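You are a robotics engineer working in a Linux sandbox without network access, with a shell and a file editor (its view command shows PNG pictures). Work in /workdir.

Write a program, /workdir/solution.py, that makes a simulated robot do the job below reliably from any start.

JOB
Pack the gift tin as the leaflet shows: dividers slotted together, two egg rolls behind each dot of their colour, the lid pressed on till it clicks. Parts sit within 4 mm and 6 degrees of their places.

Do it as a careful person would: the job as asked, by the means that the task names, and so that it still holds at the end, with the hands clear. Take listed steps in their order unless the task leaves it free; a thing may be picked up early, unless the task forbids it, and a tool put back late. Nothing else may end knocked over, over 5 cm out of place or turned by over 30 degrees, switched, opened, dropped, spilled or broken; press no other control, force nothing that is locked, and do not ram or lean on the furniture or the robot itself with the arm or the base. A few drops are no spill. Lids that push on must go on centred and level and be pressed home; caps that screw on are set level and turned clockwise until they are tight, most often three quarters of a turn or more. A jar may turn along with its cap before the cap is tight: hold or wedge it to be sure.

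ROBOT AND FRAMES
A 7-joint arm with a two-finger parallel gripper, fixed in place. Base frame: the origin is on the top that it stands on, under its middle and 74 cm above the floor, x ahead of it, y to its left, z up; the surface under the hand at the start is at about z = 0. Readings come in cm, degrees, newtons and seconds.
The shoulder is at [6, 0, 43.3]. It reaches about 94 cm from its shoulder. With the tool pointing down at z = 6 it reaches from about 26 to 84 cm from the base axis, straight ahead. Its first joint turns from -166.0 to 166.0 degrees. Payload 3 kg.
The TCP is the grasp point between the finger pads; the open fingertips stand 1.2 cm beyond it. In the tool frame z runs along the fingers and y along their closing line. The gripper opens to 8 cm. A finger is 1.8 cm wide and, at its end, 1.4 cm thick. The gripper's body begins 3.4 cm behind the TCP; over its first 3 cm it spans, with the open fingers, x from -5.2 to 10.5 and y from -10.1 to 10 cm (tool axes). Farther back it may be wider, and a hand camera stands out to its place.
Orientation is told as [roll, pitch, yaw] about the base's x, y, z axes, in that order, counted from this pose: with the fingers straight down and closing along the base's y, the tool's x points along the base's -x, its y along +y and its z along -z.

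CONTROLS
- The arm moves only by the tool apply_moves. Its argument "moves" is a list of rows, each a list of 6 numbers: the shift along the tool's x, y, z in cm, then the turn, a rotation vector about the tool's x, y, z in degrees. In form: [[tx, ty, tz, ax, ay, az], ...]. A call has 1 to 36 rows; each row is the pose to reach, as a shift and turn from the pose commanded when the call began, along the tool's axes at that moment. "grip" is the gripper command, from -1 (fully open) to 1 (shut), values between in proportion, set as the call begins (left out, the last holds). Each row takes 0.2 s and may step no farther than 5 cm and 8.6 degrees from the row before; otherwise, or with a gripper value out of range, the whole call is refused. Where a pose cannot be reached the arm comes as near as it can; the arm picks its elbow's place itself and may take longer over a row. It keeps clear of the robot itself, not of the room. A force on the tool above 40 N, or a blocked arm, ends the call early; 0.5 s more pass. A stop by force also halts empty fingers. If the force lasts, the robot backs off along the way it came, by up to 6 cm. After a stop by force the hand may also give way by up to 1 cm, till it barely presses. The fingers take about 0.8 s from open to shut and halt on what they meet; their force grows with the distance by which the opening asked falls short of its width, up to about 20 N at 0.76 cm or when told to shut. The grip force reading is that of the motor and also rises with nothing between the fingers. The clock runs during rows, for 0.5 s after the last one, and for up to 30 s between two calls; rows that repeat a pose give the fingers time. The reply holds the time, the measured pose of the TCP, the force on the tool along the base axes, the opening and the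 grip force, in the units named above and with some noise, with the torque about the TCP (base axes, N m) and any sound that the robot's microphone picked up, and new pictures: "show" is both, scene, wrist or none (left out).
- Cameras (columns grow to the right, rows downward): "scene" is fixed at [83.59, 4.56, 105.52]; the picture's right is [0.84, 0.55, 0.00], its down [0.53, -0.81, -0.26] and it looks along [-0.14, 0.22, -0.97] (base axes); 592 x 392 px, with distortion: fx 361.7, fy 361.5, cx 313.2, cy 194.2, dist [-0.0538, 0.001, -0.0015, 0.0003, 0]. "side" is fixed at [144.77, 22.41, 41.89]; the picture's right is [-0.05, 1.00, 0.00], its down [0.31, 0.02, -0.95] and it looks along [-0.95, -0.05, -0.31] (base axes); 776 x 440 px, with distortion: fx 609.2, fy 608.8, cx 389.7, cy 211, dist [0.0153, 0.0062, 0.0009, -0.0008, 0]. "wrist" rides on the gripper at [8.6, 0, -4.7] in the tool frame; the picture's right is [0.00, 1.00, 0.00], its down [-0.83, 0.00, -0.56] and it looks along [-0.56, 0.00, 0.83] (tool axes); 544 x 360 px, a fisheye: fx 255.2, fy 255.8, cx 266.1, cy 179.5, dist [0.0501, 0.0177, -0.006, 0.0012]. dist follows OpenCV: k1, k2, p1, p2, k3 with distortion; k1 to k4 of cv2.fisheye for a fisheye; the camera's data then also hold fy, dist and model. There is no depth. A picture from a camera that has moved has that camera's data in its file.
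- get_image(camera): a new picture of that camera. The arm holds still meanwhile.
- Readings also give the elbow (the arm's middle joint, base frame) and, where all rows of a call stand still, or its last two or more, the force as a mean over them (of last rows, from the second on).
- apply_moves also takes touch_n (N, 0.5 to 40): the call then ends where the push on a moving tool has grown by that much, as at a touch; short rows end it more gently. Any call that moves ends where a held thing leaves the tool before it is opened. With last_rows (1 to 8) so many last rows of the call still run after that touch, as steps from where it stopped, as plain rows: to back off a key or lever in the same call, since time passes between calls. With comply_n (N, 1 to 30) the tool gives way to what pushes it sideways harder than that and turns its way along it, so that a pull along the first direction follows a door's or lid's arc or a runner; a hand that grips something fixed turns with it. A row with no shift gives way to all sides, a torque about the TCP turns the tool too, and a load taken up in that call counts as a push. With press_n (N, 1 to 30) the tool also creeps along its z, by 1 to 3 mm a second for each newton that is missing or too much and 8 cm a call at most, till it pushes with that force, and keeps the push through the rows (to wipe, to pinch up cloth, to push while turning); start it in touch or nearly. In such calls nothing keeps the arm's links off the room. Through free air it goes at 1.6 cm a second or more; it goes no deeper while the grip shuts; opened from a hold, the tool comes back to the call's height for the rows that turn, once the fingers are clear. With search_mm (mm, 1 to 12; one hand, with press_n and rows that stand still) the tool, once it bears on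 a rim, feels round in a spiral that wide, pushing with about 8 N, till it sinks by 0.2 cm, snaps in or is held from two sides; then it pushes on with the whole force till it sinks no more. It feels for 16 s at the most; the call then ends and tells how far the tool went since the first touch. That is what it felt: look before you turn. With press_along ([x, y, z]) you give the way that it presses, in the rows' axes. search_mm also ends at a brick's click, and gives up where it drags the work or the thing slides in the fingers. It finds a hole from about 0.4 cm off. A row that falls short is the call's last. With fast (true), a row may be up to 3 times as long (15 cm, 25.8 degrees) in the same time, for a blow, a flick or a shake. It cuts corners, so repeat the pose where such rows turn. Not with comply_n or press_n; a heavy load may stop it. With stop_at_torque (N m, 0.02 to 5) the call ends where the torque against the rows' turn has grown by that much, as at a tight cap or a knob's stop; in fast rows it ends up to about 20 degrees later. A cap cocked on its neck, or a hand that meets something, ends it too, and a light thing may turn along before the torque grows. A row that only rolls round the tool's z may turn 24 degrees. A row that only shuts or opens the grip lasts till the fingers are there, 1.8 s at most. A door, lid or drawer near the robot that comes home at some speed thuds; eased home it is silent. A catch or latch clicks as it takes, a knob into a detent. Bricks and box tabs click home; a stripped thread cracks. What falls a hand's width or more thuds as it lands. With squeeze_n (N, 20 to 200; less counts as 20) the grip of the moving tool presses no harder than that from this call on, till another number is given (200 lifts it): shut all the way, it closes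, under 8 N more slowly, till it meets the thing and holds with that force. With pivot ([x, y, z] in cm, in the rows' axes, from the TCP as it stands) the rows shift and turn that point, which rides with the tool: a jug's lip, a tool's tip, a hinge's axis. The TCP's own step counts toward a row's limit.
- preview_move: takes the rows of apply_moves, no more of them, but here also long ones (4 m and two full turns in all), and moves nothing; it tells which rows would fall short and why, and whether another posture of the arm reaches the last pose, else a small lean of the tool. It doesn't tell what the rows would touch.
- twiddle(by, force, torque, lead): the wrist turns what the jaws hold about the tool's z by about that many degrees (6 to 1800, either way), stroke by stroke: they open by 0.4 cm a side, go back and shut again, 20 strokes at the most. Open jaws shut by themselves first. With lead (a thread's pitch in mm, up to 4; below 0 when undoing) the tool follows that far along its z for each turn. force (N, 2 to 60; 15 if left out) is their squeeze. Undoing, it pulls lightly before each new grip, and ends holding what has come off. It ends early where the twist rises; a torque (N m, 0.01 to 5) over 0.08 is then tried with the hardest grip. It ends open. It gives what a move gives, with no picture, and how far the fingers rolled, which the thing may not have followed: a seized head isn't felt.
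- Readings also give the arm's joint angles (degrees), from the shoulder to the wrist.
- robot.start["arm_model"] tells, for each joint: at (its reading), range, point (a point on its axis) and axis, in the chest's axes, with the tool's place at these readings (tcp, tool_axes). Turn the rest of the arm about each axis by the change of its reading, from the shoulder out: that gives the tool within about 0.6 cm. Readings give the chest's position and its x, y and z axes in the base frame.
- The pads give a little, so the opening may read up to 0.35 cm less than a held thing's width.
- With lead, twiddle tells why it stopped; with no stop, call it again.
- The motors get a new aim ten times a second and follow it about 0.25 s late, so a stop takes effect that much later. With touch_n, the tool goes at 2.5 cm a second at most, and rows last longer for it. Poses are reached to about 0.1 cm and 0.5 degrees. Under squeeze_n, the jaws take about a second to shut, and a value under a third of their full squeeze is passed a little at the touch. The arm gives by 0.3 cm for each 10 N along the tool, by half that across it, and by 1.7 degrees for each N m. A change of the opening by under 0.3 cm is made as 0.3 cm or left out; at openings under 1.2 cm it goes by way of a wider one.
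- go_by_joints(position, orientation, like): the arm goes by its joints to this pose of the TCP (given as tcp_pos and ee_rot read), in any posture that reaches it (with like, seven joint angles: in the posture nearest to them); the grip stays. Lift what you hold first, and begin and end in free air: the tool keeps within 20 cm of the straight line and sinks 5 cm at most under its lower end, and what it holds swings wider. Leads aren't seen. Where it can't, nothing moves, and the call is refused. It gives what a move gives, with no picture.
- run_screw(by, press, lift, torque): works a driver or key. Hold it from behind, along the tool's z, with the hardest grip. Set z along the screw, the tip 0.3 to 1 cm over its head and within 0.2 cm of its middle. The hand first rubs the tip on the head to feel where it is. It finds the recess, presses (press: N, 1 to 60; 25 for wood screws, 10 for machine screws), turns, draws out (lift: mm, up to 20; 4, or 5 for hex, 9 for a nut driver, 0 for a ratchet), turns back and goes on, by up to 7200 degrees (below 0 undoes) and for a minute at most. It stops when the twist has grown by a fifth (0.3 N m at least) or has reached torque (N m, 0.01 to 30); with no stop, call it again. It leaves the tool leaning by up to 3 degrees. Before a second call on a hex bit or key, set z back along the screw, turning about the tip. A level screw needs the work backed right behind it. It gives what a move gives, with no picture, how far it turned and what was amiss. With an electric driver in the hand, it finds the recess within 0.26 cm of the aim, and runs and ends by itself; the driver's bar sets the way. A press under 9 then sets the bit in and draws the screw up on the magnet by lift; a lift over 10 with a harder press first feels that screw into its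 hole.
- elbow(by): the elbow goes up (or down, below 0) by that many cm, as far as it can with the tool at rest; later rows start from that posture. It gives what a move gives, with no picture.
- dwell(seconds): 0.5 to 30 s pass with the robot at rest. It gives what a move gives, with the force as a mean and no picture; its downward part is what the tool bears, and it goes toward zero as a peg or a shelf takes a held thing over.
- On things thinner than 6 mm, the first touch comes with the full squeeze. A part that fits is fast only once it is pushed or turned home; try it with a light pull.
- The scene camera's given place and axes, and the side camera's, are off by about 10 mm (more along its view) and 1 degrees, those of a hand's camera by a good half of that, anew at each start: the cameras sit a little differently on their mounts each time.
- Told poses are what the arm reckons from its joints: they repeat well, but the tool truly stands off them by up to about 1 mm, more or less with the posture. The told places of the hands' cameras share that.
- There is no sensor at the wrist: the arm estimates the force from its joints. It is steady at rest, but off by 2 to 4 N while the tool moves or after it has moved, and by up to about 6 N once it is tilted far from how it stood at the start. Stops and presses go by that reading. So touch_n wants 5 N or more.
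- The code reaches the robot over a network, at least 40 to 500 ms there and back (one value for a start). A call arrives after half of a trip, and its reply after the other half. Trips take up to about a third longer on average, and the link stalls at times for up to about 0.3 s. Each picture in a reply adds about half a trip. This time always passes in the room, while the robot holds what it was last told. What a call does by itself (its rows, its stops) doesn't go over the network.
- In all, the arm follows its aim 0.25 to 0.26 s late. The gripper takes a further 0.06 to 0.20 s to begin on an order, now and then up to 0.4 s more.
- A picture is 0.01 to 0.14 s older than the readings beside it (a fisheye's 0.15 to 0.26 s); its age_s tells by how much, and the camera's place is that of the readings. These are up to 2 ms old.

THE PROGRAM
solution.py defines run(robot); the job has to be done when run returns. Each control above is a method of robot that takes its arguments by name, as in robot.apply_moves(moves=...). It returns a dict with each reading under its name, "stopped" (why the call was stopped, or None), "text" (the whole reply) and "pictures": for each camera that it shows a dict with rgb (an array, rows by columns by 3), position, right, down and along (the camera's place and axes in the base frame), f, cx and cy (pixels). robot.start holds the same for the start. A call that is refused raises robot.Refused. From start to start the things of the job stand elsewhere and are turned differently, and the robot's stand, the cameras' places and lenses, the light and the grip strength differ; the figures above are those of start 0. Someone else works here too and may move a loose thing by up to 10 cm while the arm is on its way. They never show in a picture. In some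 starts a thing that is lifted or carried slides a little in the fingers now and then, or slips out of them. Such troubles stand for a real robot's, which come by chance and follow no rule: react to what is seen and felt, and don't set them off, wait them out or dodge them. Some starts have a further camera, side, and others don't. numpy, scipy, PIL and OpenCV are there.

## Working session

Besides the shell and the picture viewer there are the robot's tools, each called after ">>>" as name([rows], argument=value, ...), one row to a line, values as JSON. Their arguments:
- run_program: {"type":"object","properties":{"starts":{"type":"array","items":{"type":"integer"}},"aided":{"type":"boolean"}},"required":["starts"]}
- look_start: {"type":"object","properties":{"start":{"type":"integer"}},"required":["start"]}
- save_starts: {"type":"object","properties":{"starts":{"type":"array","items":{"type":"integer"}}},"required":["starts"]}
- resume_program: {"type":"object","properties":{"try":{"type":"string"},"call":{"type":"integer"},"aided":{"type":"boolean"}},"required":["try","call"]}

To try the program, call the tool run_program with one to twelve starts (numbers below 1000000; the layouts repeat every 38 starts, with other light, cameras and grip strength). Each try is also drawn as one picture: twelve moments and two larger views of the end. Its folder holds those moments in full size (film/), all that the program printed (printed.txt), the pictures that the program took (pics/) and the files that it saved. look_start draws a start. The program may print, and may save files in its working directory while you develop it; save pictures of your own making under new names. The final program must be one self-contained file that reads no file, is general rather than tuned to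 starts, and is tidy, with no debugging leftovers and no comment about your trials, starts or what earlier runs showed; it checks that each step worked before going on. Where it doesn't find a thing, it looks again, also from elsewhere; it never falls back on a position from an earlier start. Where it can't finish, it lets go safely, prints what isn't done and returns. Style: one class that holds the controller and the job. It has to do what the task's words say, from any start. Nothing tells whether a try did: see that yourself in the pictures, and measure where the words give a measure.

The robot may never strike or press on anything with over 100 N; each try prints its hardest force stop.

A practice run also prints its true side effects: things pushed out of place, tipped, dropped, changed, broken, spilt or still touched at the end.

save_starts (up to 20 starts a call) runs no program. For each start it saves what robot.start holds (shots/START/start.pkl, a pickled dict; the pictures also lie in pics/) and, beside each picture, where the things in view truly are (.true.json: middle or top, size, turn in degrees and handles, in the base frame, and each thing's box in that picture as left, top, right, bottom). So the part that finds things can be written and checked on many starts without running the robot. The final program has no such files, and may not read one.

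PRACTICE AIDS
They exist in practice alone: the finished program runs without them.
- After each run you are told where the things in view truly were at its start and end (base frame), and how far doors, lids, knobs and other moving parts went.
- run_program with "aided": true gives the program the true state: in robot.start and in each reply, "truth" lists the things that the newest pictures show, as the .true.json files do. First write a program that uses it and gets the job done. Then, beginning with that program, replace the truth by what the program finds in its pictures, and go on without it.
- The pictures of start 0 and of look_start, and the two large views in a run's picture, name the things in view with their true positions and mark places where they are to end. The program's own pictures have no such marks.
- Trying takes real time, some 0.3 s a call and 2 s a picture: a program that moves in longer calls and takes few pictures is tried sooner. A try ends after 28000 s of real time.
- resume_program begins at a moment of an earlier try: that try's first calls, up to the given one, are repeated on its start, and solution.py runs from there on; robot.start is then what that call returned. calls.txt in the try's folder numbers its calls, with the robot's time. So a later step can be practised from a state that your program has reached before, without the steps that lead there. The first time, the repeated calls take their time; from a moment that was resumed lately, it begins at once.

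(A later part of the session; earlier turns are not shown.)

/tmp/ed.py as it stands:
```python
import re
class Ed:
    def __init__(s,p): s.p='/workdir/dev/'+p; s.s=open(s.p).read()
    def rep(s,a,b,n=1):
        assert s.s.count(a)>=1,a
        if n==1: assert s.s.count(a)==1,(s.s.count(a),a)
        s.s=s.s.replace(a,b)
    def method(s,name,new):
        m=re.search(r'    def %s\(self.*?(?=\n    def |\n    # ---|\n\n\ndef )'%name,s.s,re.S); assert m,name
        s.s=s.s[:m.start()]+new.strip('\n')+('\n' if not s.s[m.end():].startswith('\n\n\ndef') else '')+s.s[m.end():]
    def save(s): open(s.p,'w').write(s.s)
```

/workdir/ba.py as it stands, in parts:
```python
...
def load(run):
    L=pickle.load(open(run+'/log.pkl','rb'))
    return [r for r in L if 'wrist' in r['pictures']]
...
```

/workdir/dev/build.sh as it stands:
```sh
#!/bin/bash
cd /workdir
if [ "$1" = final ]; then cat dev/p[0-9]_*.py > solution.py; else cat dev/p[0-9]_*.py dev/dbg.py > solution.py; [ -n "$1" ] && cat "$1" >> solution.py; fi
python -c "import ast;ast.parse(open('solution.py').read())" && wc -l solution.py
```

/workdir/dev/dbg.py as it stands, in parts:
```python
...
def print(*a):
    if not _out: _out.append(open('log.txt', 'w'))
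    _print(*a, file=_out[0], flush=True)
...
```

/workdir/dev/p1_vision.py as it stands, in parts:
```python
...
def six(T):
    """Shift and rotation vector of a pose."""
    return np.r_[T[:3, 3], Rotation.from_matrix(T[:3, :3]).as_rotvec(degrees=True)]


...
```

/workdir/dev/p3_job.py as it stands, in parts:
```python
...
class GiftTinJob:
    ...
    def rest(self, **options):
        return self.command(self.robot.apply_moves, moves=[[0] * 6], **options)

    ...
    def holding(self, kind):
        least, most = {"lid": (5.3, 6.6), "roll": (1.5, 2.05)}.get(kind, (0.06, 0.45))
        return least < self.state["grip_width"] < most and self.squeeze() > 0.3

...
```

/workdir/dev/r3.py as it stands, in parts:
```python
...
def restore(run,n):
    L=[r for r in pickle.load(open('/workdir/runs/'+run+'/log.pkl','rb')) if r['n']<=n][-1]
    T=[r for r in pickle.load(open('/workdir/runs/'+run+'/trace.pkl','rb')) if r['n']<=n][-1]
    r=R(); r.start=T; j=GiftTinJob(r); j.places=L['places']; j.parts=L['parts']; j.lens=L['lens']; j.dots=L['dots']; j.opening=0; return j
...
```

```bash
cd /workdir/dev; cat > /tmp/tr.py <<'E'
import sys,pickle,numpy as np
np.set_printoptions(precision=2,suppress=True,linewidth=220)
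run,a,b=sys.argv[1],int(sys.argv[2]),int(sys.argv[3])
for r in pickle.load(open('/workdir/runs/'+run+'/trace.pkl','rb')):
    if a<=r['n']<=b:
        k=r['args']; m=k.get('moves')
        print(r['n'],r['name'][:5],'t%.1f'%r['clock'],np.array(m[-1]) if m else '',len(m) if m else '',{x:y for x,y in k.items() if x in('grip','touch_n','squeeze_n')},'p',np.array(r['tcp_pos']),np.array(r['ee_rot']),'w',r['grip_width'],r['gripper_force'],np.array(r['joint angles']).round(),(r['stopped'] or '')[:70])
E
python /tmp/tr.py 036_start108 418 443; sed -n 95,110p /workdir/runs/036_start108/log.txt | cut -c1-200
```

```text
418 apply t596.1 [ 0.06 -0.01  0.03 -0.   -0.    0.  ] 2 {} p [88.53 24.61  7.82] [   0.1   30.2 -165.3] w 3.39 0.0 [  13.   88.    9.   38.  -16.   25. -171.] 
419 apply t597.1 [0 0 0 0 0 0] 1 {'grip': 0.46125000000000005} p [88.53 24.61  7.81] [   0.1   30.2 -165.3] w 2.2 0.0 [  13.   88.    9.   38.  -16.   25. -171.] 
420 apply t598.4 [0 0 0 0 0 0] 1 {'grip': 0.49749999999999994} p [88.53 24.61  7.82] [   0.1   30.2 -165.3] w 1.93 1.1 [  13.   88.    9.   38.  -16.   25. -171.] 
421 apply t600.8 [ 1.76  0.01 -3.03 -0.    0.    0.  ] 9 {} p [88.5  24.58 11.32] [   0.1   30.2 -165.3] w 1.93 0.7 [  12.   79.    9.   49.  -18.   23. -169.] 
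422 apply t602.5 [ 3.65  0.   -6.21 -0.    0.    0.  ] 6 {} p [88.6  24.61 18.51] [   0.1   30.2 -165.2] w 1.93 0.6 [  11.   68.    8.   59.  -16.   24. -170.] 
423 apply t603.3 [0 0 0 0 0 0] 1 {} p [88.6 24.6 18.5] [   0.1   30.2 -165.3] w 1.93 0.4 [  11.   68.    8.   59.  -16.   24. -170.] 
424 apply t604.1 [0 0 0 0 0 0] 1 {} p [88.6 24.6 18.5] [   0.1   30.2 -165.3] w 1.93 0.9 [  11.   68.    8.   59.  -16.   24. -170.] 
425 apply t604.9 [0 0 0 0 0 0] 1 {} p [88.6 24.6 18.5] [   0.1   30.2 -165.3] w 1.93 0.6 [  11.   68.    8.   59.  -16.   24. -170.] 
426 go_by t609.2   {} p [55.68 25.34 31.52] [ 0.1 30.3 75.1] w 1.93 0.5 [ 49.  23. -17. 105. -14.  76. -37.] 
427 go_by t610.3   {} p [55.69 25.36 19.5 ] [ 0.  30.7 75. ] w 1.93 0.1 [ 47.  34. -15. 106. -13.  64. -34.] 
429 apply t611.1 [0 0 0 0 0 0] 1 {} p [55.69 25.32 19.47] [ 0.2 30.5 75.1] w 1.93 0.5 [ 46.  34. -15. 106. -13.  64. -34.] 
430 apply t611.9 [0 0 0 0 0 0] 1 {} p [55.69 25.32 19.47] [ 0.2 30.5 75.1] w 1.93 0.4 [ 46.  34. -15. 106. -13.  64. -34.] 
431 apply t612.7 [0 0 0 0 0 0] 1 {} p [55.69 25.32 19.46] [ 0.2 30.5 75.1] w 1.93 0.1 [ 46.  34. -15. 106. -13.  64. -34.] 
432 apply t613.5 [0 0 0 0 0 0] 1 {} p [55.69 25.32 19.46] [ 0.2 30.5 75.1] w 1.93 0.2 [ 46.  34. -15. 106. -13.  64. -34.] 
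433 apply t614.3 [0 0 0 0 0 0] 1 {} p [55.69 25.32 19.46] [ 0.2 30.5 75.1] w 1.93 0.9 [ 46.  34. -15. 106. -13.  64. -34.] 
434 apply t615.1 [0 0 0 0 0 0] 1 {} p [55.69 25.32 19.46] [ 0.2 30.5 75.1] w 1.93 0.3 [ 46.  34. -15. 106. -13.  64. -34.] 
435 go_by t619.4   {} p [88.45 24.46 30.57] [  -0.2   30.2 -166. ] w 1.93 1.1 [   8.   55.   12.   65.  -18.   32. -168.] 
436 go_by t620.5   {} p [88.5  24.49 18.58] [  -0.2   30.2 -166.1] w 1.93 0.5 [  11.   67.    9.   59.  -18.   24. -168.] 
437 apply t621.5 [ 0.02 -0.12  0.01  0.   -0.   -0.  ] 2 {} p [88.45 24.53 18.51] [  -0.2   30.2 -166.1] w 1.93 0.5 [  11.   67.    9.   59.  -18.   24. -168.] 
438 apply t622.5 [ 0.09 -0.07 -0.03  0.   -0.   -0.  ] 2 {} p [88.44 24.64 18.58] [  -0.2   30.2 -166.1] w 1.93 0.8 [  11.   67.    9.   59.  -18.   24. -168.] 
439 apply t623.5 [ 0.04  0.04  0.02  0.   -0.   -0.  ] 2 {} p [88.57 24.67 18.58] [  -0.2   30.2 -166.1] w 1.93 1.0 [  11.   67.    9.   59.  -18.   25. -168.] 
440 apply t624.5 [-0.08  0.04 -0.05  0.   -0.   -0.  ] 2 {} p [88.47 24.56 18.58] [  -0.2   30.2 -166.1] w 1.93 0.9 [  11.   67.    9.   59.  -18.   24. -168.] 
441 apply t629.6 [-5.38 -0.02  9.31  0.   -0.   -0.  ] 23 {'touch_n': 6} p [88.44 24.54  7.85] [  -0.2   30.2 -166.1] w 1.93 1.4 [  12.   87.    9.   39.  -18.   25. -170.] 
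442 apply t630.6 [0 0 0 0 0 0] 1 {'grip': 0.15000000000000002} p [88.43 24.53  7.83] [  -0.2   30.1 -166.1] w 3.43 0.0 [  12.   87.    9.   39.  -18.   25. -170.] 
443 apply t632.0 [ 4.01 -0.02 -6.92  0.    0.   -0.  ] 4 {} p [88.46 24.65 15.8 ] [  -0.2   30.2 -166.1] w 3.43 0.1 [  12.   71.    8.   56.  -16.   23. -169.] 
[#400 t568] lower true-belief [-0.    0.11 -0.11] dyaw 0.0 tilt 0(0.2)
[#411 t582] shows tin True [] c0.65 m0.13 [-0.2 -0.1] true-belief [0.01 0.04 0.05] dyaw 0.0 tilt 0(0.3)
[#411 t582] TAKE roll strawberry [88.47 24.44  0.81]
[#415 t591] track block  True [0.75] [0.   0.05 0.01 0.   0.   0.24]
[#420 t598] grip 2.20/0.0 1.93/1.1
[#425 t605] taken hand w 1.93 0.6 tilt 30 [-0.04  0.    7.  ] [  11.   68.    8.   59.  -16.   24. -170.]
Not done, as a roll does not go into its place. Still to be packed: black sesame roll, black sesame roll, strawberry roll, lid.
[#443 t632] END
```

```bash
cd /workdir/dev; cat > /tmp/gs.py <<'E'
import sys,pickle,glob,numpy as np
np.set_printoptions(precision=2,suppress=True,linewidth=220)
E=[];G=[]
for f in sorted(glob.glob('/workdir/runs/03[3-6]*/trace.pkl')):
    T=pickle.load(open(f,'rb')); cur=[]
    for r in T:
        w=r['grip_width']
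        if 2.8<w<3.6: E.append(r['gripper_force'])
        if 1.7<w<2.03 and r['tcp_pos'][2]>6 and T.index(r)>0 if False else 1.7<w<2.03: cur.append((r['n'],w,r['gripper_force'],r['name']))
        else:
            if len(cur)>6:
                v=np.array([c[2] for c in cur])
                if np.percentile(v,80)>0.3 and v.max()<8: G.append((f.split('/')[3],cur[0][0],cur[0][1],v))
            cur=[]
E=np.array(E); print('empty',len(E),E.mean(),np.bincount(np.round(E*10).astype(int))[:12])
m=np.array([g[3].mean() for g in G]); print(len(G),np.percentile(m,[0,1,5,25,50,75,95,100]), np.mean([g[3].std() for g in G]))
for g in sorted(G,key=lambda g:g[3].mean())[:25]: print(g[0],g[1],g[2],g[3].mean().round(2),g[3])
E
python /tmp/gs.py; python /tmp/tr.py 035_start71 203 218;  python /tmp/tr.py 035_start85 410 425
```

```text
empty 3593 0.06039521291399944 [1650 1721  217    5]
350 [0.56 0.6  0.65 0.76 0.87 1.03 1.3  1.94] 0.2952663781997947
035_start71 203 1.92 0.56 [0.6 0.8 0.7 1.  0.7 0.7 0.  1.1 0.3 0.4 0.2 0.2]
033_start61 376 1.92 0.58 [0.6 0.2 0.6 1.4 0.9 0.3 0.9 1.  0.4 0.2 0.2 0.4 0.4 0.8 0.6 0.6 0.7 0.5 0.4 0.6 0.7 0.4 0.7 0.4 0.5 0.7]
036_start106 231 1.94 0.58 [0.7 1.  0.6 0.7 0.2 0.6 0.7 0.6 0.4 0.9 0.2 0.7 0.4 0.9 0.5 0.1 0.5 0.9 0.8 0.5 0.9 0.9 0.4 0.1 0.4 0.1 1. ]
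033_start77 280 1.92 0.6 [1.1 0.6 0.7 0.4 0.7 0.4 0.6 0.4 0.7 0.3 0.5 0.5 0.7 0.4 0.6 0.6 0.8 0.6 0.4 0.9]
033_start58 493 1.91 0.6 [0.9 0.3 1.  0.7 0.5 1.3 0.4 0.1 0.5 0.8 0.6 1.4 0.4 0.6 0.3 0.4 0.8 0.5 0.4 0.7 0.8 0.1 0.6 0.7 0.4 0.6 0.3 0.4 1. ]
033_start61 261 1.92 0.6 [0.7 1.2 1.2 0.7 0.3 0.6 0.3 0.4 0.7 0.5 0.3 0.7 0.6 0.5 0.9 0.6 0.4 0.5 0.5 0.3 0.4 0.5 0.9 0.4 1.2 0.4 0.8 0.5 0.5]
036_start103 527 1.92 0.6 [0.5 1.  0.8 0.4 0.5 0.9 0.2 1.1 1.  0.7 0.7 0.8 0.4 0.5 0.3 0.2 0.4 0.6 0.6 0.9 0.5 1.2 0.5 0.5 0.3 0.2 0.6]
036_start101 380 1.87 0.6 [0.3 1.  0.8 0.9 0.8 0.7 0.5 0.4 0.9 0.5 1.2 0.1 0.3 0.3 0.5 0.1 0.5 0.6 0.8 0.4 0.8 0.4 1.1]
033_start79 311 1.93 0.61 [0.6 0.  0.9 1.1 0.6 0.4 0.9 0.5 0.9 0.6 0.5 0.9 0.1 0.3 0.5 0.6 0.4 0.6 0.9 0.8 0.6 0.9 0.4]
036_start106 567 1.92 0.63 [0.3 1.1 0.7 0.4 0.4 0.8 0.1 1.2 0.3 0.9 0.8 1.5 1.2 0.8 0.6 0.8 0.2 0.2 0.3 0.3 0.6 0.4]
033_start61 191 1.95 0.63 [0.6 1.3 1.2 0.4 0.3 0.4 0.8 0.7 1.  0.6 0.5 0.6 0.6 0.5 0.2 0.4 0.6 0.2 0.6 0.7 0.6 1.  0.5 0.7 0.7 0.8]
033_start72 318 1.91 0.64 [1.1 0.4 0.3 0.6 0.6 0.7 0.1 0.1 0.2 0.6 0.4 0.8 0.  0.6 1.  1.4 0.7 0.8 1.5 0.9]
033_start71 324 1.92 0.64 [1.4 0.8 0.7 0.4 1.  0.6 0.6 0.6 0.2 0.8 0.5 0.8 0.6 0.8 0.5 0.3 0.7 0.8 0.3 0.4]
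036_start108 420 1.93 0.64 [1.1 0.7 0.6 0.4 0.9 0.6 0.5 0.1 0.5 0.4 0.1 0.2 0.9 0.3 1.1 0.5 0.5 0.8 1.  0.9 1.4]
034_start83 197 1.92 0.64 [1.2 1.4 0.4 1.  0.9 0.1 0.3 0.8 0.8 0.9 0.7 0.3 0.6 0.7 0.5 0.3 0.7 0.4 0.6 0.1 0.7 1.  0.4]
036_start105 208 1.92 0.64 [0.6 0.2 1.3 1.1 0.5 0.9 0.5 0.5 0.8 0.3 0.4 0.5 0.6 1.  0.8 0.6 1.3 0.1 0.2 0.3 1.  0.6 0.7]
035_start97 469 1.92 0.65 [0.6 0.4 0.6 1.  0.6 0.8 0.3 0.9 0.4 0.5 1.  1.1 0.6 0.5 0.5 0.7 0.6 0.6 0.5 1.1 0.5 0.5 0.3 0.5 1.  0.7]
033_start66 394 1.91 0.65 [1.5 0.1 1.  0.4 0.9 0.5 0.6 1.2 0.8 0.3 0.  0.8 0.8 0.7 0.4 0.5 0.5]
033_start77 380 1.95 0.65 [0.9 0.3 0.4 1.2 0.8 0.6 1.  1.1 0.6 0.4 0.9 0.  0.4 1.3 0.1 1.  0.2 0.3 0.1 0.7 0.9 1.3 0.4]
036_start103 217 1.92 0.65 [0.6 0.8 0.9 0.5 1.  0.4 0.3 0.7 0.8 0.9 0.5 0.5 0.9 0.8 0.  0.8 0.9 1.3 0.5 0.6 0.3 0.6 0.9 0.7 0.3 0.5]
036_start110 344 1.91 0.66 [0.5 0.9 0.9 0.6 0.3 0.7 1.  0.9 0.5 0.3 0.5 0.7 1.  0.4 0.3 1.  1.1 0.4 0.5 0.9 0.3 0.7 0.8 0.5 0.5 0.9]
036_start115 286 1.92 0.66 [0.1 0.7 1.  0.9 0.5 1.4 0.4 0.4 0.8 0.7 0.8 0.6 0.1 0.7 1.1 0.2 0.8 0.4 0.4 0.9 0.4 1.1 0.3 0.7 1.  0.7]
033_start77 341 1.92 0.66 [0.8 0.9 0.5 1.  0.  0.4 1.  0.6 1.  0.9 1.  0.6 0.8 1.  0.5 0.6 0.6 0.4 0.6 0.9 0.8 0.3 0.3 0.5 0.8 0.7 0.3]
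033_start77 525 1.92 0.66 [1.1 0.7 0.9 0.1 0.7 1.1 0.6 0.  0.3 0.7 0.8 0.8 0.8 1.3 1.  0.6 0.4 0.4 0.9 0.1]
033_start72 380 1.89 0.67 [0.5 0.4 0.6 0.8 0.6 0.8 1.1 0.6 0.5 0.8 0.6 0.7 0.8 1.5 0.3 0.5 0.6 1.6 0.6 0.7 0.2 0.4 0.4 0.7 0.4]
203 apply t357.7 [0 0 0 0 0 0] 1 {'grip': 0.49749999999999994} p [65.89 15.47  7.79] [0.2 0.2 3.1] w 1.92 0.6 [ 16.  46.  -1. 107.   2.  27.  10.] 
204 apply t358.7 [0 0 0 0 0 0] 1 {} p [65.89 15.47  7.79] [0.2 0.2 3.1] w 1.92 0.8 [ 16.  46.  -1. 107.   2.  27.  10.] 
205 apply t359.7 [0 0 0 0 0 0] 1 {} p [65.89 15.47  7.79] [0.2 0.2 3.1] w 1.92 0.7 [ 16.  46.  -1. 107.   2.  27.  10.] 
206 apply t360.6 [0 0 0 0 0 0] 1 {} p [65.89 15.47  7.79] [0.2 0.2 3.1] w 1.92 1.0 [ 16.  46.  -1. 107.   2.  27.  10.] 
207 apply t361.6 [0 0 0 0 0 0] 1 {} p [65.89 15.47  7.79] [0.2 0.2 3.1] w 1.92 0.7 [ 16.  46.  -1. 107.   2.  27.  10.] 
208 apply t362.5 [0 0 0 0 0 0] 1 {} p [65.89 15.47  7.79] [0.2 0.2 3.1] w 1.92 0.7 [ 16.  46.  -1. 107.   2.  27.  10.] 
209 apply t363.5 [0 0 0 0 0 0] 1 {} p [65.89 15.47  7.79] [0.2 0.2 3.1] w 1.92 0.0 [ 16.  46.  -1. 107.   2.  27.  10.] 
210 apply t366.0 [ 0.01  0.01 -3.5   0.   -0.   -0.  ] 9 {} p [65.87 15.45 11.31] [0.2 0.2 3.1] w 1.92 1.1 [ 16.  42.  -1. 109.   2.  29.  10.] 
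211 apply t368.0 [ 0.01  0.04 -7.18  0.   -0.   -0.  ] 6 {} p [65.87 15.5  18.46] [0.2 0.2 3.1] w 1.92 0.3 [ 16.  32.  -2. 112.   2.  36.  10.] 
212 apply t368.9 [0 0 0 0 0 0] 1 {} p [65.87 15.5  18.45] [0.2 0.2 3.1] w 1.92 0.4 [ 16.  32.  -2. 112.   2.  36.  10.] 
213 apply t369.9 [0 0 0 0 0 0] 1 {} p [65.87 15.5  18.45] [0.2 0.2 3.1] w 1.92 0.2 [ 16.  32.  -2. 112.   2.  36.  10.] 
214 apply t370.8 [0 0 0 0 0 0] 1 {} p [65.87 15.5  18.45] [0.2 0.2 3.1] w 1.92 0.2 [ 16.  32.  -2. 112.   2.  36.  10.] 
215 apply t372.0 [0 0 0 0 0 0] 1 {'grip': 0.15000000000000002} p [65.87 15.5  18.45] [0.2 0.2 3.1] w 3.42 0.0 [ 16.  32.  -2. 112.   2.  36.  10.] 
216 apply t373.1 [-0.01 -0.03 -0.04  0.   -0.   -0.  ] 2 {} p [65.88 15.53 18.56] [0.2 0.2 3.1] w 3.42 0.2 [ 16.  32.  -2. 112.   2.  36.  10.] 
217 go_by t374.6   {} p [63.21 14.85 20.1 ] [ 0.  0. 13.] w 3.42 0.0 [ 10.  27.   4. 118.  -4.  35.   4.] 
218 apply t375.5 [0 0 0 0 0 0] 1 {} p [63.18 14.88 20.1 ] [ 0.  -0.1 13.1] w 3.42 0.1 [ 10.  27.   4. 118.  -4.  35.   4.] 
410 apply t627.4 [0 0 0 0 0 0] 1 {'grip': 0.5025} p [87.27 15.93  7.83] [  0.1  22.  163.4] w 1.89 0.9 [  18.   78.  -11.   51.   -3.   33. -144.] 
411 apply t628.3 [0 0 0 0 0 0] 1 {} p [87.27 15.93  7.83] [  0.1  22.  163.4] w 1.89 0.8 [  18.   78.  -11.   51.   -3.   33. -144.] 
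412 apply t629.2 [0 0 0 0 0 0] 1 {} p [87.27 15.93  7.83] [  0.1  22.  163.4] w 1.89 1.1 [  18.   78.  -11.   51.   -3.   33. -144.] 
413 apply t630.1 [0 0 0 0 0 0] 1 {} p [87.27 15.93  7.83] [  0.1  22.  163.4] w 1.89 0.9 [  18.   78.  -11.   51.   -3.   33. -144.] 
414 apply t631.0 [0 0 0 0 0 0] 1 {} p [87.27 15.93  7.83] [  0.1  22.  163.4] w 1.89 1.2 [  18.   78.  -11.   51.   -3.   33. -144.] 
415 apply t631.9 [0 0 0 0 0 0] 1 {} p [87.27 15.93  7.83] [  0.1  22.  163.4] w 1.89 1.1 [  18.   78.  -11.   51.   -3.   33. -144.] 
416 apply t632.8 [0 0 0 0 0 0] 1 {} p [87.27 15.93  7.83] [  0.1  22.  163.4] w 1.89 1.6 [  18.   78.  -11.   51.   -3.   33. -144.] 
417 apply t635.3 [ 1.31  0.01 -3.25 -0.    0.   -0.  ] 9 {} p [87.3  15.89 11.29] [  0.2  21.9 163.4] w 1.89 0.6 [  18.   72.  -11.   57.   -3.   33. -144.] 
418 apply t637.2 [ 2.66 -0.   -6.73  0.    0.    0.  ] 6 {} p [87.28 15.9  18.51] [  0.1  22.  163.4] w 1.89 0.1 [  20.   63.  -12.   64.   -2.   36. -146.] 
419 apply t638.0 [0 0 0 0 0 0] 1 {} p [87.29 15.9  18.51] [  0.1  22.  163.4] w 1.89 0.3 [  20.   63.  -12.   64.   -2.   36. -146.] 
420 apply t638.9 [0 0 0 0 0 0] 1 {} p [87.29 15.9  18.51] [  0.1  22.  163.4] w 1.89 0.2 [  20.   63.  -12.   64.   -2.   36. -146.] 
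421 apply t639.8 [0 0 0 0 0 0] 1 {} p [87.29 15.9  18.51] [  0.1  22.  163.4] w 1.89 0.5 [  20.   63.  -12.   64.   -2.   36. -146.] 
422 apply t641.1 [0 0 0 0 0 0] 1 {'grip': 0.15000000000000002} p [87.29 15.9  18.5 ] [  0.1  22.  163.4] w 3.4 0.1 [  20.   63.  -12.   64.   -2.   36. -146.] 
423 apply t642.2 [-0.02 -0.02 -0.04 -0.    0.   -0.  ] 2 {} p [87.19 15.93 18.62] [  0.1  22.  163.4] w 3.4 0.1 [  20.   62.  -12.   64.   -2.   35. -146.] 
424 go_by t643.8   {} p [84.74 16.18 20.26] [  0.1  25.1 173.5] w 3.4 0.1 [  18.   53.   -7.   80.   -8.   24. -152.] 
425 apply t644.7 [0 0 0 0 0 0] 1 {} p [84.74 16.2  20.22] [  0.1  24.9 173.4] w 3.4 0.0 [  18.   53.   -7.   79.   -8.   24. -152.] 
```

```bash
cd /tmp; cat > e1.py <<'E'
from ed import Ed
e=Ed('p3_job.py')
e.method('holding','''    def holding(self, kind):
        """Whether a part is in the fingers. Empty ones read next to no force; a light grip does so only at times."""
        least, most = {"lid": (5.3, 6.6), "roll": (1.5, 2.05)}.get(kind, (0.06, 0.45))
        forces = ((self.rest() if k else self.state)["gripper_force"] for k in range(9))
        return least < self.state["grip_width"] < most and any(force > 0.35 for force in forces)
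''')
e.save()
E
python e1.py; cd /workdir; grep -n -A7 "def holding" dev/p3_job.py; cat dev/moved.py; grep -h "track" runs/0[23]*/log.txt | grep -v "anew\|leaflet" | awk -F'[][]' '{split($6,a," "); if (a[1]^2+a[2]^2>1.5) print}' | head -30
```

```text
150:    def holding(self, kind):
151-        """Whether a part is in the fingers. Empty ones read next to no force; a light grip does so only at times."""
152-        least, most = {"lid": (5.3, 6.6), "roll": (1.5, 2.05)}.get(kind, (0.06, 0.45))
153-        forces = ((self.rest() if k else self.state)["gripper_force"] for k in range(9))
154-        return least < self.state["grip_width"] < most and any(force > 0.35 for force in forces)
155-
156-    def stances(self, low, high):
157-        """Costs and joint angles of unlike postures at pose high from which the arm gets down to low."""
import pickle,glob,sys,numpy as np
for f in sorted(glob.glob('/workdir/runs/%s*/trace.pkl'%sys.argv[1])):
    T=pickle.load(open(f,'rb')); first={}; out=[]; seen=set()
    for r in T:
        tr=r.get('truth') or []
        for t in tr:
            k=t['name']; c=np.array(t['centre'])
            if k not in first: first[k]=[]
        if r is T[0] or not any(first.values()):
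            for t in tr: first[t['name']].append(np.array(t['centre']))
            continue
        for t in tr:
            c=np.array(t['centre']); k=t['name']
            if not first[k] : first[k].append(c)
            if c[2]<5.25 and min(np.linalg.norm(c-p) for p in first[k])>0.8:
                first[k].append(c); 
                if len(first[k])>{'short divider':4}.get(k,2 if 'egg' in k else 1): out.append((r['n'],k[:9],c.tolist(),t['tilt']))
    print(f[14:25],len(T),out[:3])
[#19 t57] track rack 12 True [0.86] [ 1.37 -3.42  0.04  0.    0.   -2.78]
[#21 t61] track block 12 True [0.81] [-1.44  3.34  0.01  0.    0.    1.18]
[#19 t55] track rack 12 True [0.84] [ 1.38 -3.42  0.04  0.    0.   -2.74]
[#21 t58] track block 12 True [0.83] [-1.44  3.34  0.    0.    0.    1.21]
[#18 t47] track rack 12 True [0.94] [ 0.29  1.33  0.01  0.    0.   -0.36]
[#15 t42] track rack 12 True [0.87] [-2.36 -0.6   0.08  0.    0.    2.43]
[#151 t246] track block 12 True [0.75] [1.9  1.51 0.05 0.   0.   0.56]
[#15 t39] track rack 12 True [0.87] [-3.26 -3.02  0.02  0.    0.   -2.17]
[#164 t258] track block 12 True [0.78] [-3.56 -2.34  0.03  0.    0.    2.38]
[#191 t290] track block 12 True [0.74] [ 0.42  1.24  0.02  0.    0.   -0.95]
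[#147 t235] track block 12 True [0.84] [-2.07 -0.48  0.04  0.    0.   -0.37]
[#18 t50] track rack 12 True [0.79] [ 0.04 -1.3   0.05  0.    0.   -0.53]
[#182 t321] track block 12 True [0.81] [ 0.17 -1.55  0.01  0.    0.   -1.83]
[#498 t839] track lid  True [0.48, 0.96] [ 4.19 -0.02  0.03  0.    0.    0.05]
[#20 t56] track rack  True [0.05, 0.82] [  6.25  -1.4   -0.01   0.     0.   -12.99]
[#85 t161] track rack  True [0.01, 0.44] [   5.79    5.61   -0.06   -0.     -0.   -166.65]
[#88 t166] track rack  True [0.24, 0.89] [   0.01    6.96    0.03   -0.     -0.   -179.85]
[#202 t354] track block  True [0.03, 0.85] [-6.87  6.03  0.01  0.    0.   13.64]
[#279 t462] track block  True [0.05, 0.73] [ 6.48  1.4  -0.07  0.    0.    7.65]
[#21 t50] track rack  True [0.07, 0.75] [  6.37  -0.07  -0.     0.     0.   -13.03]
[#85 t139] track rack  True [0.13, 0.44] [   5.81    7.17   -0.03   -0.     -0.   -166.7 ]
[#88 t143] track rack  True [0.22, 0.87] [  -0.04    6.93   -0.03   -0.     -0.   -179.92]
[#187 t285] track block  True [0.02, 0.85] [-8.45  3.61  0.    0.    0.   13.58]
[#262 t377] track block  True [0.02, 0.67] [ 5.74  3.35 -0.06  0.    0.    7.71]
[#528 t720] track lid  True [0.95, 0.58] [-7.78  5.44  0.01  0.    0.   20.67]
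[#21 t60] track rack  True [0.05, 0.72] [-2.76 -3.71 -0.03  0.    0.   16.52]
[#251 t423] track block  True [0.02, 0.7] [3.18 4.23 0.01 0.   0.   2.53]
[#22 t58] track rack  True [0.1, 0.11, 0.87] [-9.56 -0.82 -0.03  0.    0.   10.75]
[#273 t429] track block  True [0.05, 0.78] [  1.08   8.57  -0.02   0.     0.   -21.  ]
[#583 t872] track lid  True [0.89, 0.64] [12.14 -0.25  0.01  0.    0.   -0.07]
```

```bash
cd /workdir/dev; cat > /tmp/l77.py <<'E'
import sys; sys.path.insert(0,'/workdir/dev')
from r3 import *
j=restore('035_start77',528)
print({k:six(v).round(1).tolist() for k,v in j.places.items()})
L=[r for r in pickle.load(open('/workdir/runs/035_start77/log.pkl','rb'))][-1]
print([(t['name'],t['centre'],t['yaw']) for t in L['truth'] if 'roll' not in t['name'] and 'div' not in t['name']])
E
cd /workdir; dev/build.sh; cd dev; python /tmp/l77.py; sed -n 1,140p p1_vision.py
```

```text
1401 solution.py
{'block': [74.8, 21.4, 0.1, 0.0, 0.0, 13.2], 'rack': [25.1, 21.7, 0.0, 0.0, 0.0, -0.5], 'tin': [48.1, 21.7, 0.1, 0.6, 0.1, -0.0], 'leaflet': [47.7, 44.4, 0.0, 0.0, -0.0, -5.2], 'lid': [27.6, 36.1, 0.0, 0.0, 0.0, 0.1]}
[('gift tin lid', [27.5, 36.9, 2.2], 3.0)]
"""Packs the egg roll gift tin: long divider, short dividers, rolls by flavour, lid.

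Lengths are in cm and angles in degrees. A pose is a 4 x 4 matrix. A part's frame lies at the
middle of its foot, with z up and y along the line on which the fingers close on it.
"""
import functools
import itertools

import cv2
import numpy as np
from numpy.linalg import inv, norm
from scipy.optimize import linear_sum_assignment
from scipy.spatial.transform import Rotation

# ---------------------------------------------------------------- poses


def pose(shift=(0, 0, 0), turn=(0, 0, 0)):
    """The pose with this shift and this rotation vector."""
    T = np.eye(4)
    T[:3, :3] = Rotation.from_rotvec(np.array(turn, float), degrees=True).as_matrix()
    T[:3, 3] = shift
    return T


def flat(x, y, yaw, z=0.0):
    return pose((x, y, z), (0, 0, yaw))


def raised(T, by):
    return pose((0, 0, by)) @ T


def downward(point, yaw, tilt=0, roll=0):
    """A tool pose with the fingers down; tilt lifts the camera's side, roll one end of the hand."""
    return pose(point, (0, 0, yaw)) @ pose(turn=(roll, 0, 0)) @ pose(turn=(0, 180 + tilt, 0))


def six(T):
    """Shift and rotation vector of a pose."""
    return np.r_[T[:3, 3], Rotation.from_matrix(T[:3, :3]).as_rotvec(degrees=True)]


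def carry(T, points):
    return np.asarray(points, float) @ T[:3, :3].T + T[:3, 3]


def heading(T):
    return np.degrees(np.arctan2(T[1, 0], T[0, 0]))


def unit(v):
    return v / (norm(v, axis=-1, keepdims=True) + 1e-12)


def frame(x, y, z, origin):
    """The pose whose axes are nearest to these three."""
    u, _, v = np.linalg.svd(np.array([x, y, z], float).T)
    T = pose(origin)
    T[:3, :3] = u @ v
    return T


# ---------------------------------------------------------------- the things

TABLE, PAPER, RUBBER, UNKNOWN = (112, 132, 150), (172, 175, 175), (35, 40, 45), (np.nan,) * 3
WOOD, WOOD_SIDE = (138, 100, 62), (105, 75, 48)
WALNUT, WALNUT_SIDE = (66, 43, 35), (50, 33, 28)
CARD, CARD_EDGE = (150, 150, 143), (190, 190, 185)
GREEN, GREEN_SIDE, NECK = (38, 82, 52), (28, 62, 44), (100, 112, 98)
GOLD, GOLD_DARK, SHINE = (135, 124, 88), (80, 70, 38), (150, 150, 130)
FLAVOURS = {"plain": (160, 120, 58), "cocoa": (62, 38, 30), "green tea": (88, 112, 42),
            "strawberry": (158, 96, 110), "black sesame": (74, 72, 74)}

FLOOR, NECK_FOOT, RIM, PITCH = 1.5, 6.27, 7.7, 2.64
HEIGHT = {"long": 7.7, "short": 7.7, "roll": 8.5, "lid": 4.35}
HALF = {"long": (6.5, 0.1), "short": (2.44, 0.1), "roll": (1.0, 1.0), "lid": (6.94, 2.87)}
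RACK_SLOTS = [flat(0, 8.5, 0, 1.2)] + [flat(x, 0, 90, 1.2) for x in (-6.3, -2.1, 2.1, 6.3)]
HOLES = [flat(4.6 * k, y, 0, 0.8) for y in (-2.7, 2.7) for k in range(-2, 3)]
DOTS = np.array([(k * 2.65, -2.72, 4.85) for k in range(-2, 3)])
LEAFLET_FACE = pose(turn=(61, 0, 0))
CIRCLE = np.array([(np.cos(t), np.sin(t), 0) for t in np.arange(24) * np.pi / 12])


def solid(outline, sweep, cap, side=None):
    """A convex outline swept along a vector: its faces, their colours and its edges."""
    a, sweep = np.array(outline, float), np.array(sweep, float)
    b = np.roll(a, -1, 0)
    middle = a.mean(0) + sweep / 2
    end = np.cross(a[1] - a[0], a[2] - a[1])
    normals = unit(np.vstack([np.cross(b - a, sweep), end, end]))
    on = np.vstack([a, a[0], a[0] + sweep])
    normals *= np.sign(((on - middle) * normals).sum(1))[:, None]
    return dict(normals=normals, offsets=(on * normals).sum(1), middle=middle,
                radius=norm(np.vstack([a, a + sweep]) - middle, axis=1).max(),
                colours=np.array([side or cap] * len(a) + [cap] * 2, float),
                edges=np.stack([np.vstack([a, a + sweep, a]), np.vstack([b, b + sweep, a + sweep])], 1))


def limits(*ranges):
    """Ranges as sorted pairs; a single number stands for that much to either side."""
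    return np.array([sorted(r) if np.ndim(r) else (-r, r) for r in ranges], float)


def box(x, y, z, top, side=None, corner=0.0):
    (x0, x1), (y0, y1), (z0, z1) = limits(x, y, z)
    c = corner
    ring = [(x0 + c, y0), (x1 - c, y0), (x1, y0 + c), (x1, y1 - c),
            (x1 - c, y1), (x0 + c, y1), (x0, y1 - c), (x0, y0 + c)][::1 if c else 2]
    return solid([(u, v, z0) for u, v in ring], (0, 0, z1 - z0), top, side)


def disc(middle, radius, sweep, cap, side=None):
    """A cylinder along y or z."""
    t = np.arange(14) * np.pi / 7
    ring = np.outer(np.cos(t), (1, 0, 0)) + np.outer(np.sin(t), (0, 0, 1) if sweep[1] else (0, 1, 0))
    return solid(middle + 1.017 * radius * ring, sweep, cap, side)


def placed(T, solids):
    out = []
    for s in solids:
        normals = s["normals"] @ T[:3, :3].T
        out.append(dict(s, normals=normals, offsets=s["offsets"] + normals @ T[:3, 3],
                        middle=carry(T, s["middle"]), edges=carry(T, s["edges"])))
    return out


def part_model(kind, flavour=None):
    (x, y), h = HALF[kind], HEIGHT[kind]
    if kind == "roll":
        colour = np.array(FLAVOURS.get(flavour, (95, 80, 60)))
        return [disc((0, 0, 0), 0.93, (0, 0, h), tuple(colour), tuple(0.85 * colour)),
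                disc((0, 0, h), 0.48, (0, 0, 0.01), tuple(0.3 * colour))]
    if kind == "lid":
        solids = [box(x, y, (0, h), GREEN, corner=0.34)]
        for s in (-1, 1):
            solids += [box(5.9, (s * 2.06, s * 2.18), (h, h + 0.01), GOLD),
                       box((s * 6.07, s * 6.19), 1.9, (h, h + 0.01), GOLD)]
        return solids
```

```bash
cd /workdir; timeout 200 python dev/moved.py 03 | grep -v "\[\]" | cut -c1-230; timeout 200 python dev/moved.py 02 | grep -v "\[\]" | cut -c1-230 | head -30
```

```text
031_start39 536 [(122, 'short div', [20.8, 19.4, 5.1], 1), (122, 'short div', [25.1, 19.4, 5.1], 0)]
033_start63 531 [(115, 'short div', [19.5, 23.2, 5.1], 0), (115, 'short div', [23.5, 22.0, 5.1], 0)]
033_start68 534 [(130, 'short div', [20.9, 10.5, 5.1], 0), (130, 'short div', [24.7, 8.6, 5.1], 0)]
033_start72 539 [(119, 'short div', [28.0, 1.8, 5.1], 0), (119, 'short div', [29.2, -2.2, 5.1], 0)]
033_start77 607 [(121, 'short div', [18.9, 21.9, 5.1], 0), (121, 'short div', [23.1, 21.8, 5.1], 0), (122, 'gift tin ', [27.5, 37.1, 2.2], 0)]
033_start81 517 [(121, 'short div', [27.7, 5.1, 5.1], 0), (121, 'short div', [30.5, 8.2, 5.1], 0)]
034_start71 501 [(129, 'short div', [24.2, 22.0, 5.1], 0), (129, 'short div', [28.4, 21.7, 5.1], 0)]
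035_start71 557 [(123, 'short div', [24.3, 22.0, 5.1], 0), (123, 'short div', [28.5, 21.7, 5.1], 0)]
035_start77 490 [(129, 'short div', [18.8, 21.7, 5.1], 0), (129, 'short div', [23.0, 21.7, 5.1], 0)]
035_start85 569 [(121, 'short div', [27.3, 13.2, 5.1], 0), (121, 'short div', [31.4, 12.4, 5.1], 0), (575, 'gift tin ', [36.0, 35.4, 2.2], 0)]
035_start89 543 [(544, 'gift tin ', [45.8, 50.4, 2.2], 179)]
035_start95 553 [(563, 'gift tin ', [27.7, 47.3, 2.4], 179)]
035_start97 600 [(154, 'short div', [26.8, 3.5, 5.1], 0), (154, 'short div', [30.4, 5.7, 5.1], 0), (599, 'gift tin ', [19.2, 27.1, 2.2], 0)]
036_start10 535 [(127, 'short div', [19.0, 17.4, 5.1], 0), (127, 'short div', [23.0, 16.3, 5.1], 0)]
036_start10 546 [(123, 'short div', [19.3, 23.4, 5.1], 0), (123, 'short div', [23.3, 22.2, 5.1], 0)]
036_start10 505 [(115, 'short div', [16.7, 24.6, 5.1], 0), (115, 'short div', [20.9, 24.6, 5.1], 0), (512, 'gift tin ', [20.3, 44.7, 2.2], 0)]
036_start10 541 [(129, 'short div', [24.6, -2.4, 5.1], 0), (129, 'short div', [25.7, -6.5, 5.1], 0)]
036_start10 573 [(148, 'short div', [18.8, 15.8, 5.1], 1), (148, 'short div', [22.6, 13.9, 5.1], 1)]
036_start10 521 [(120, 'short div', [24.1, 22.0, 5.1], 0), (120, 'short div', [28.3, 21.6, 5.1], 0)]
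036_start11 535 [(125, 'short div', [27.6, 1.6, 5.1], 1), (125, 'short div', [28.8, -2.5, 5.1], 0)]
036_start11 535 [(131, 'short div', [18.9, 21.8, 5.1], 0), (131, 'short div', [23.1, 21.8, 5.1], 0), (132, 'gift tin ', [27.6, 37.1, 2.2], 0)]
022_start27 198 [(223, 'plain egg', [29.7, 1.6, 2.4], 111)]
022_start37 249 [(262, 'cocoa egg', [47.6, 35.6, 1.0], 90)]
023_start21 479 [(139, 'short div', [22.8, 7.8, 5.1], 3), (140, 'short div', [27.1, 7.5, 5.1], 0)]
023_start29 327 [(128, 'short div', [24.6, -2.3, 5.1], 0), (128, 'short div', [25.6, -6.4, 5.1], 0)]
026_start27 209 [(242, 'short div', [27.1, 18.2, 2.4], 90)]
026_start30 543 [(122, 'short div', [20.7, 13.6, 5.1], 0), (122, 'short div', [24.4, 11.6, 5.1], 0)]
026_start5/ 740 [(124, 'short div', [27.6, 5.1, 5.1], 0), (124, 'short div', [30.5, 8.2, 5.1], 0)]
027_start30 546 [(130, 'short div', [20.6, 13.6, 5.1], 0), (130, 'short div', [24.4, 11.7, 5.1], 0), (588, 'gift tin ', [18.6, 32.9, 2.2], 0)]
028_start37 518 [(522, 'gift tin ', [25.2, 38.0, 2.2], 0)]
029_start12 517 [(119, 'short div', [19.9, 16.3, 5.1], 0), (119, 'short div', [24.0, 15.4, 5.1], 0)]
029_start24 552 [(122, 'short div', [18.9, 17.5, 5.1], 0), (122, 'short div', [23.0, 16.3, 5.1], 0)]
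029_start29 520 [(128, 'short div', [24.6, -2.4, 5.1], 0), (128, 'short div', [25.7, -6.4, 5.1], 0)]
```

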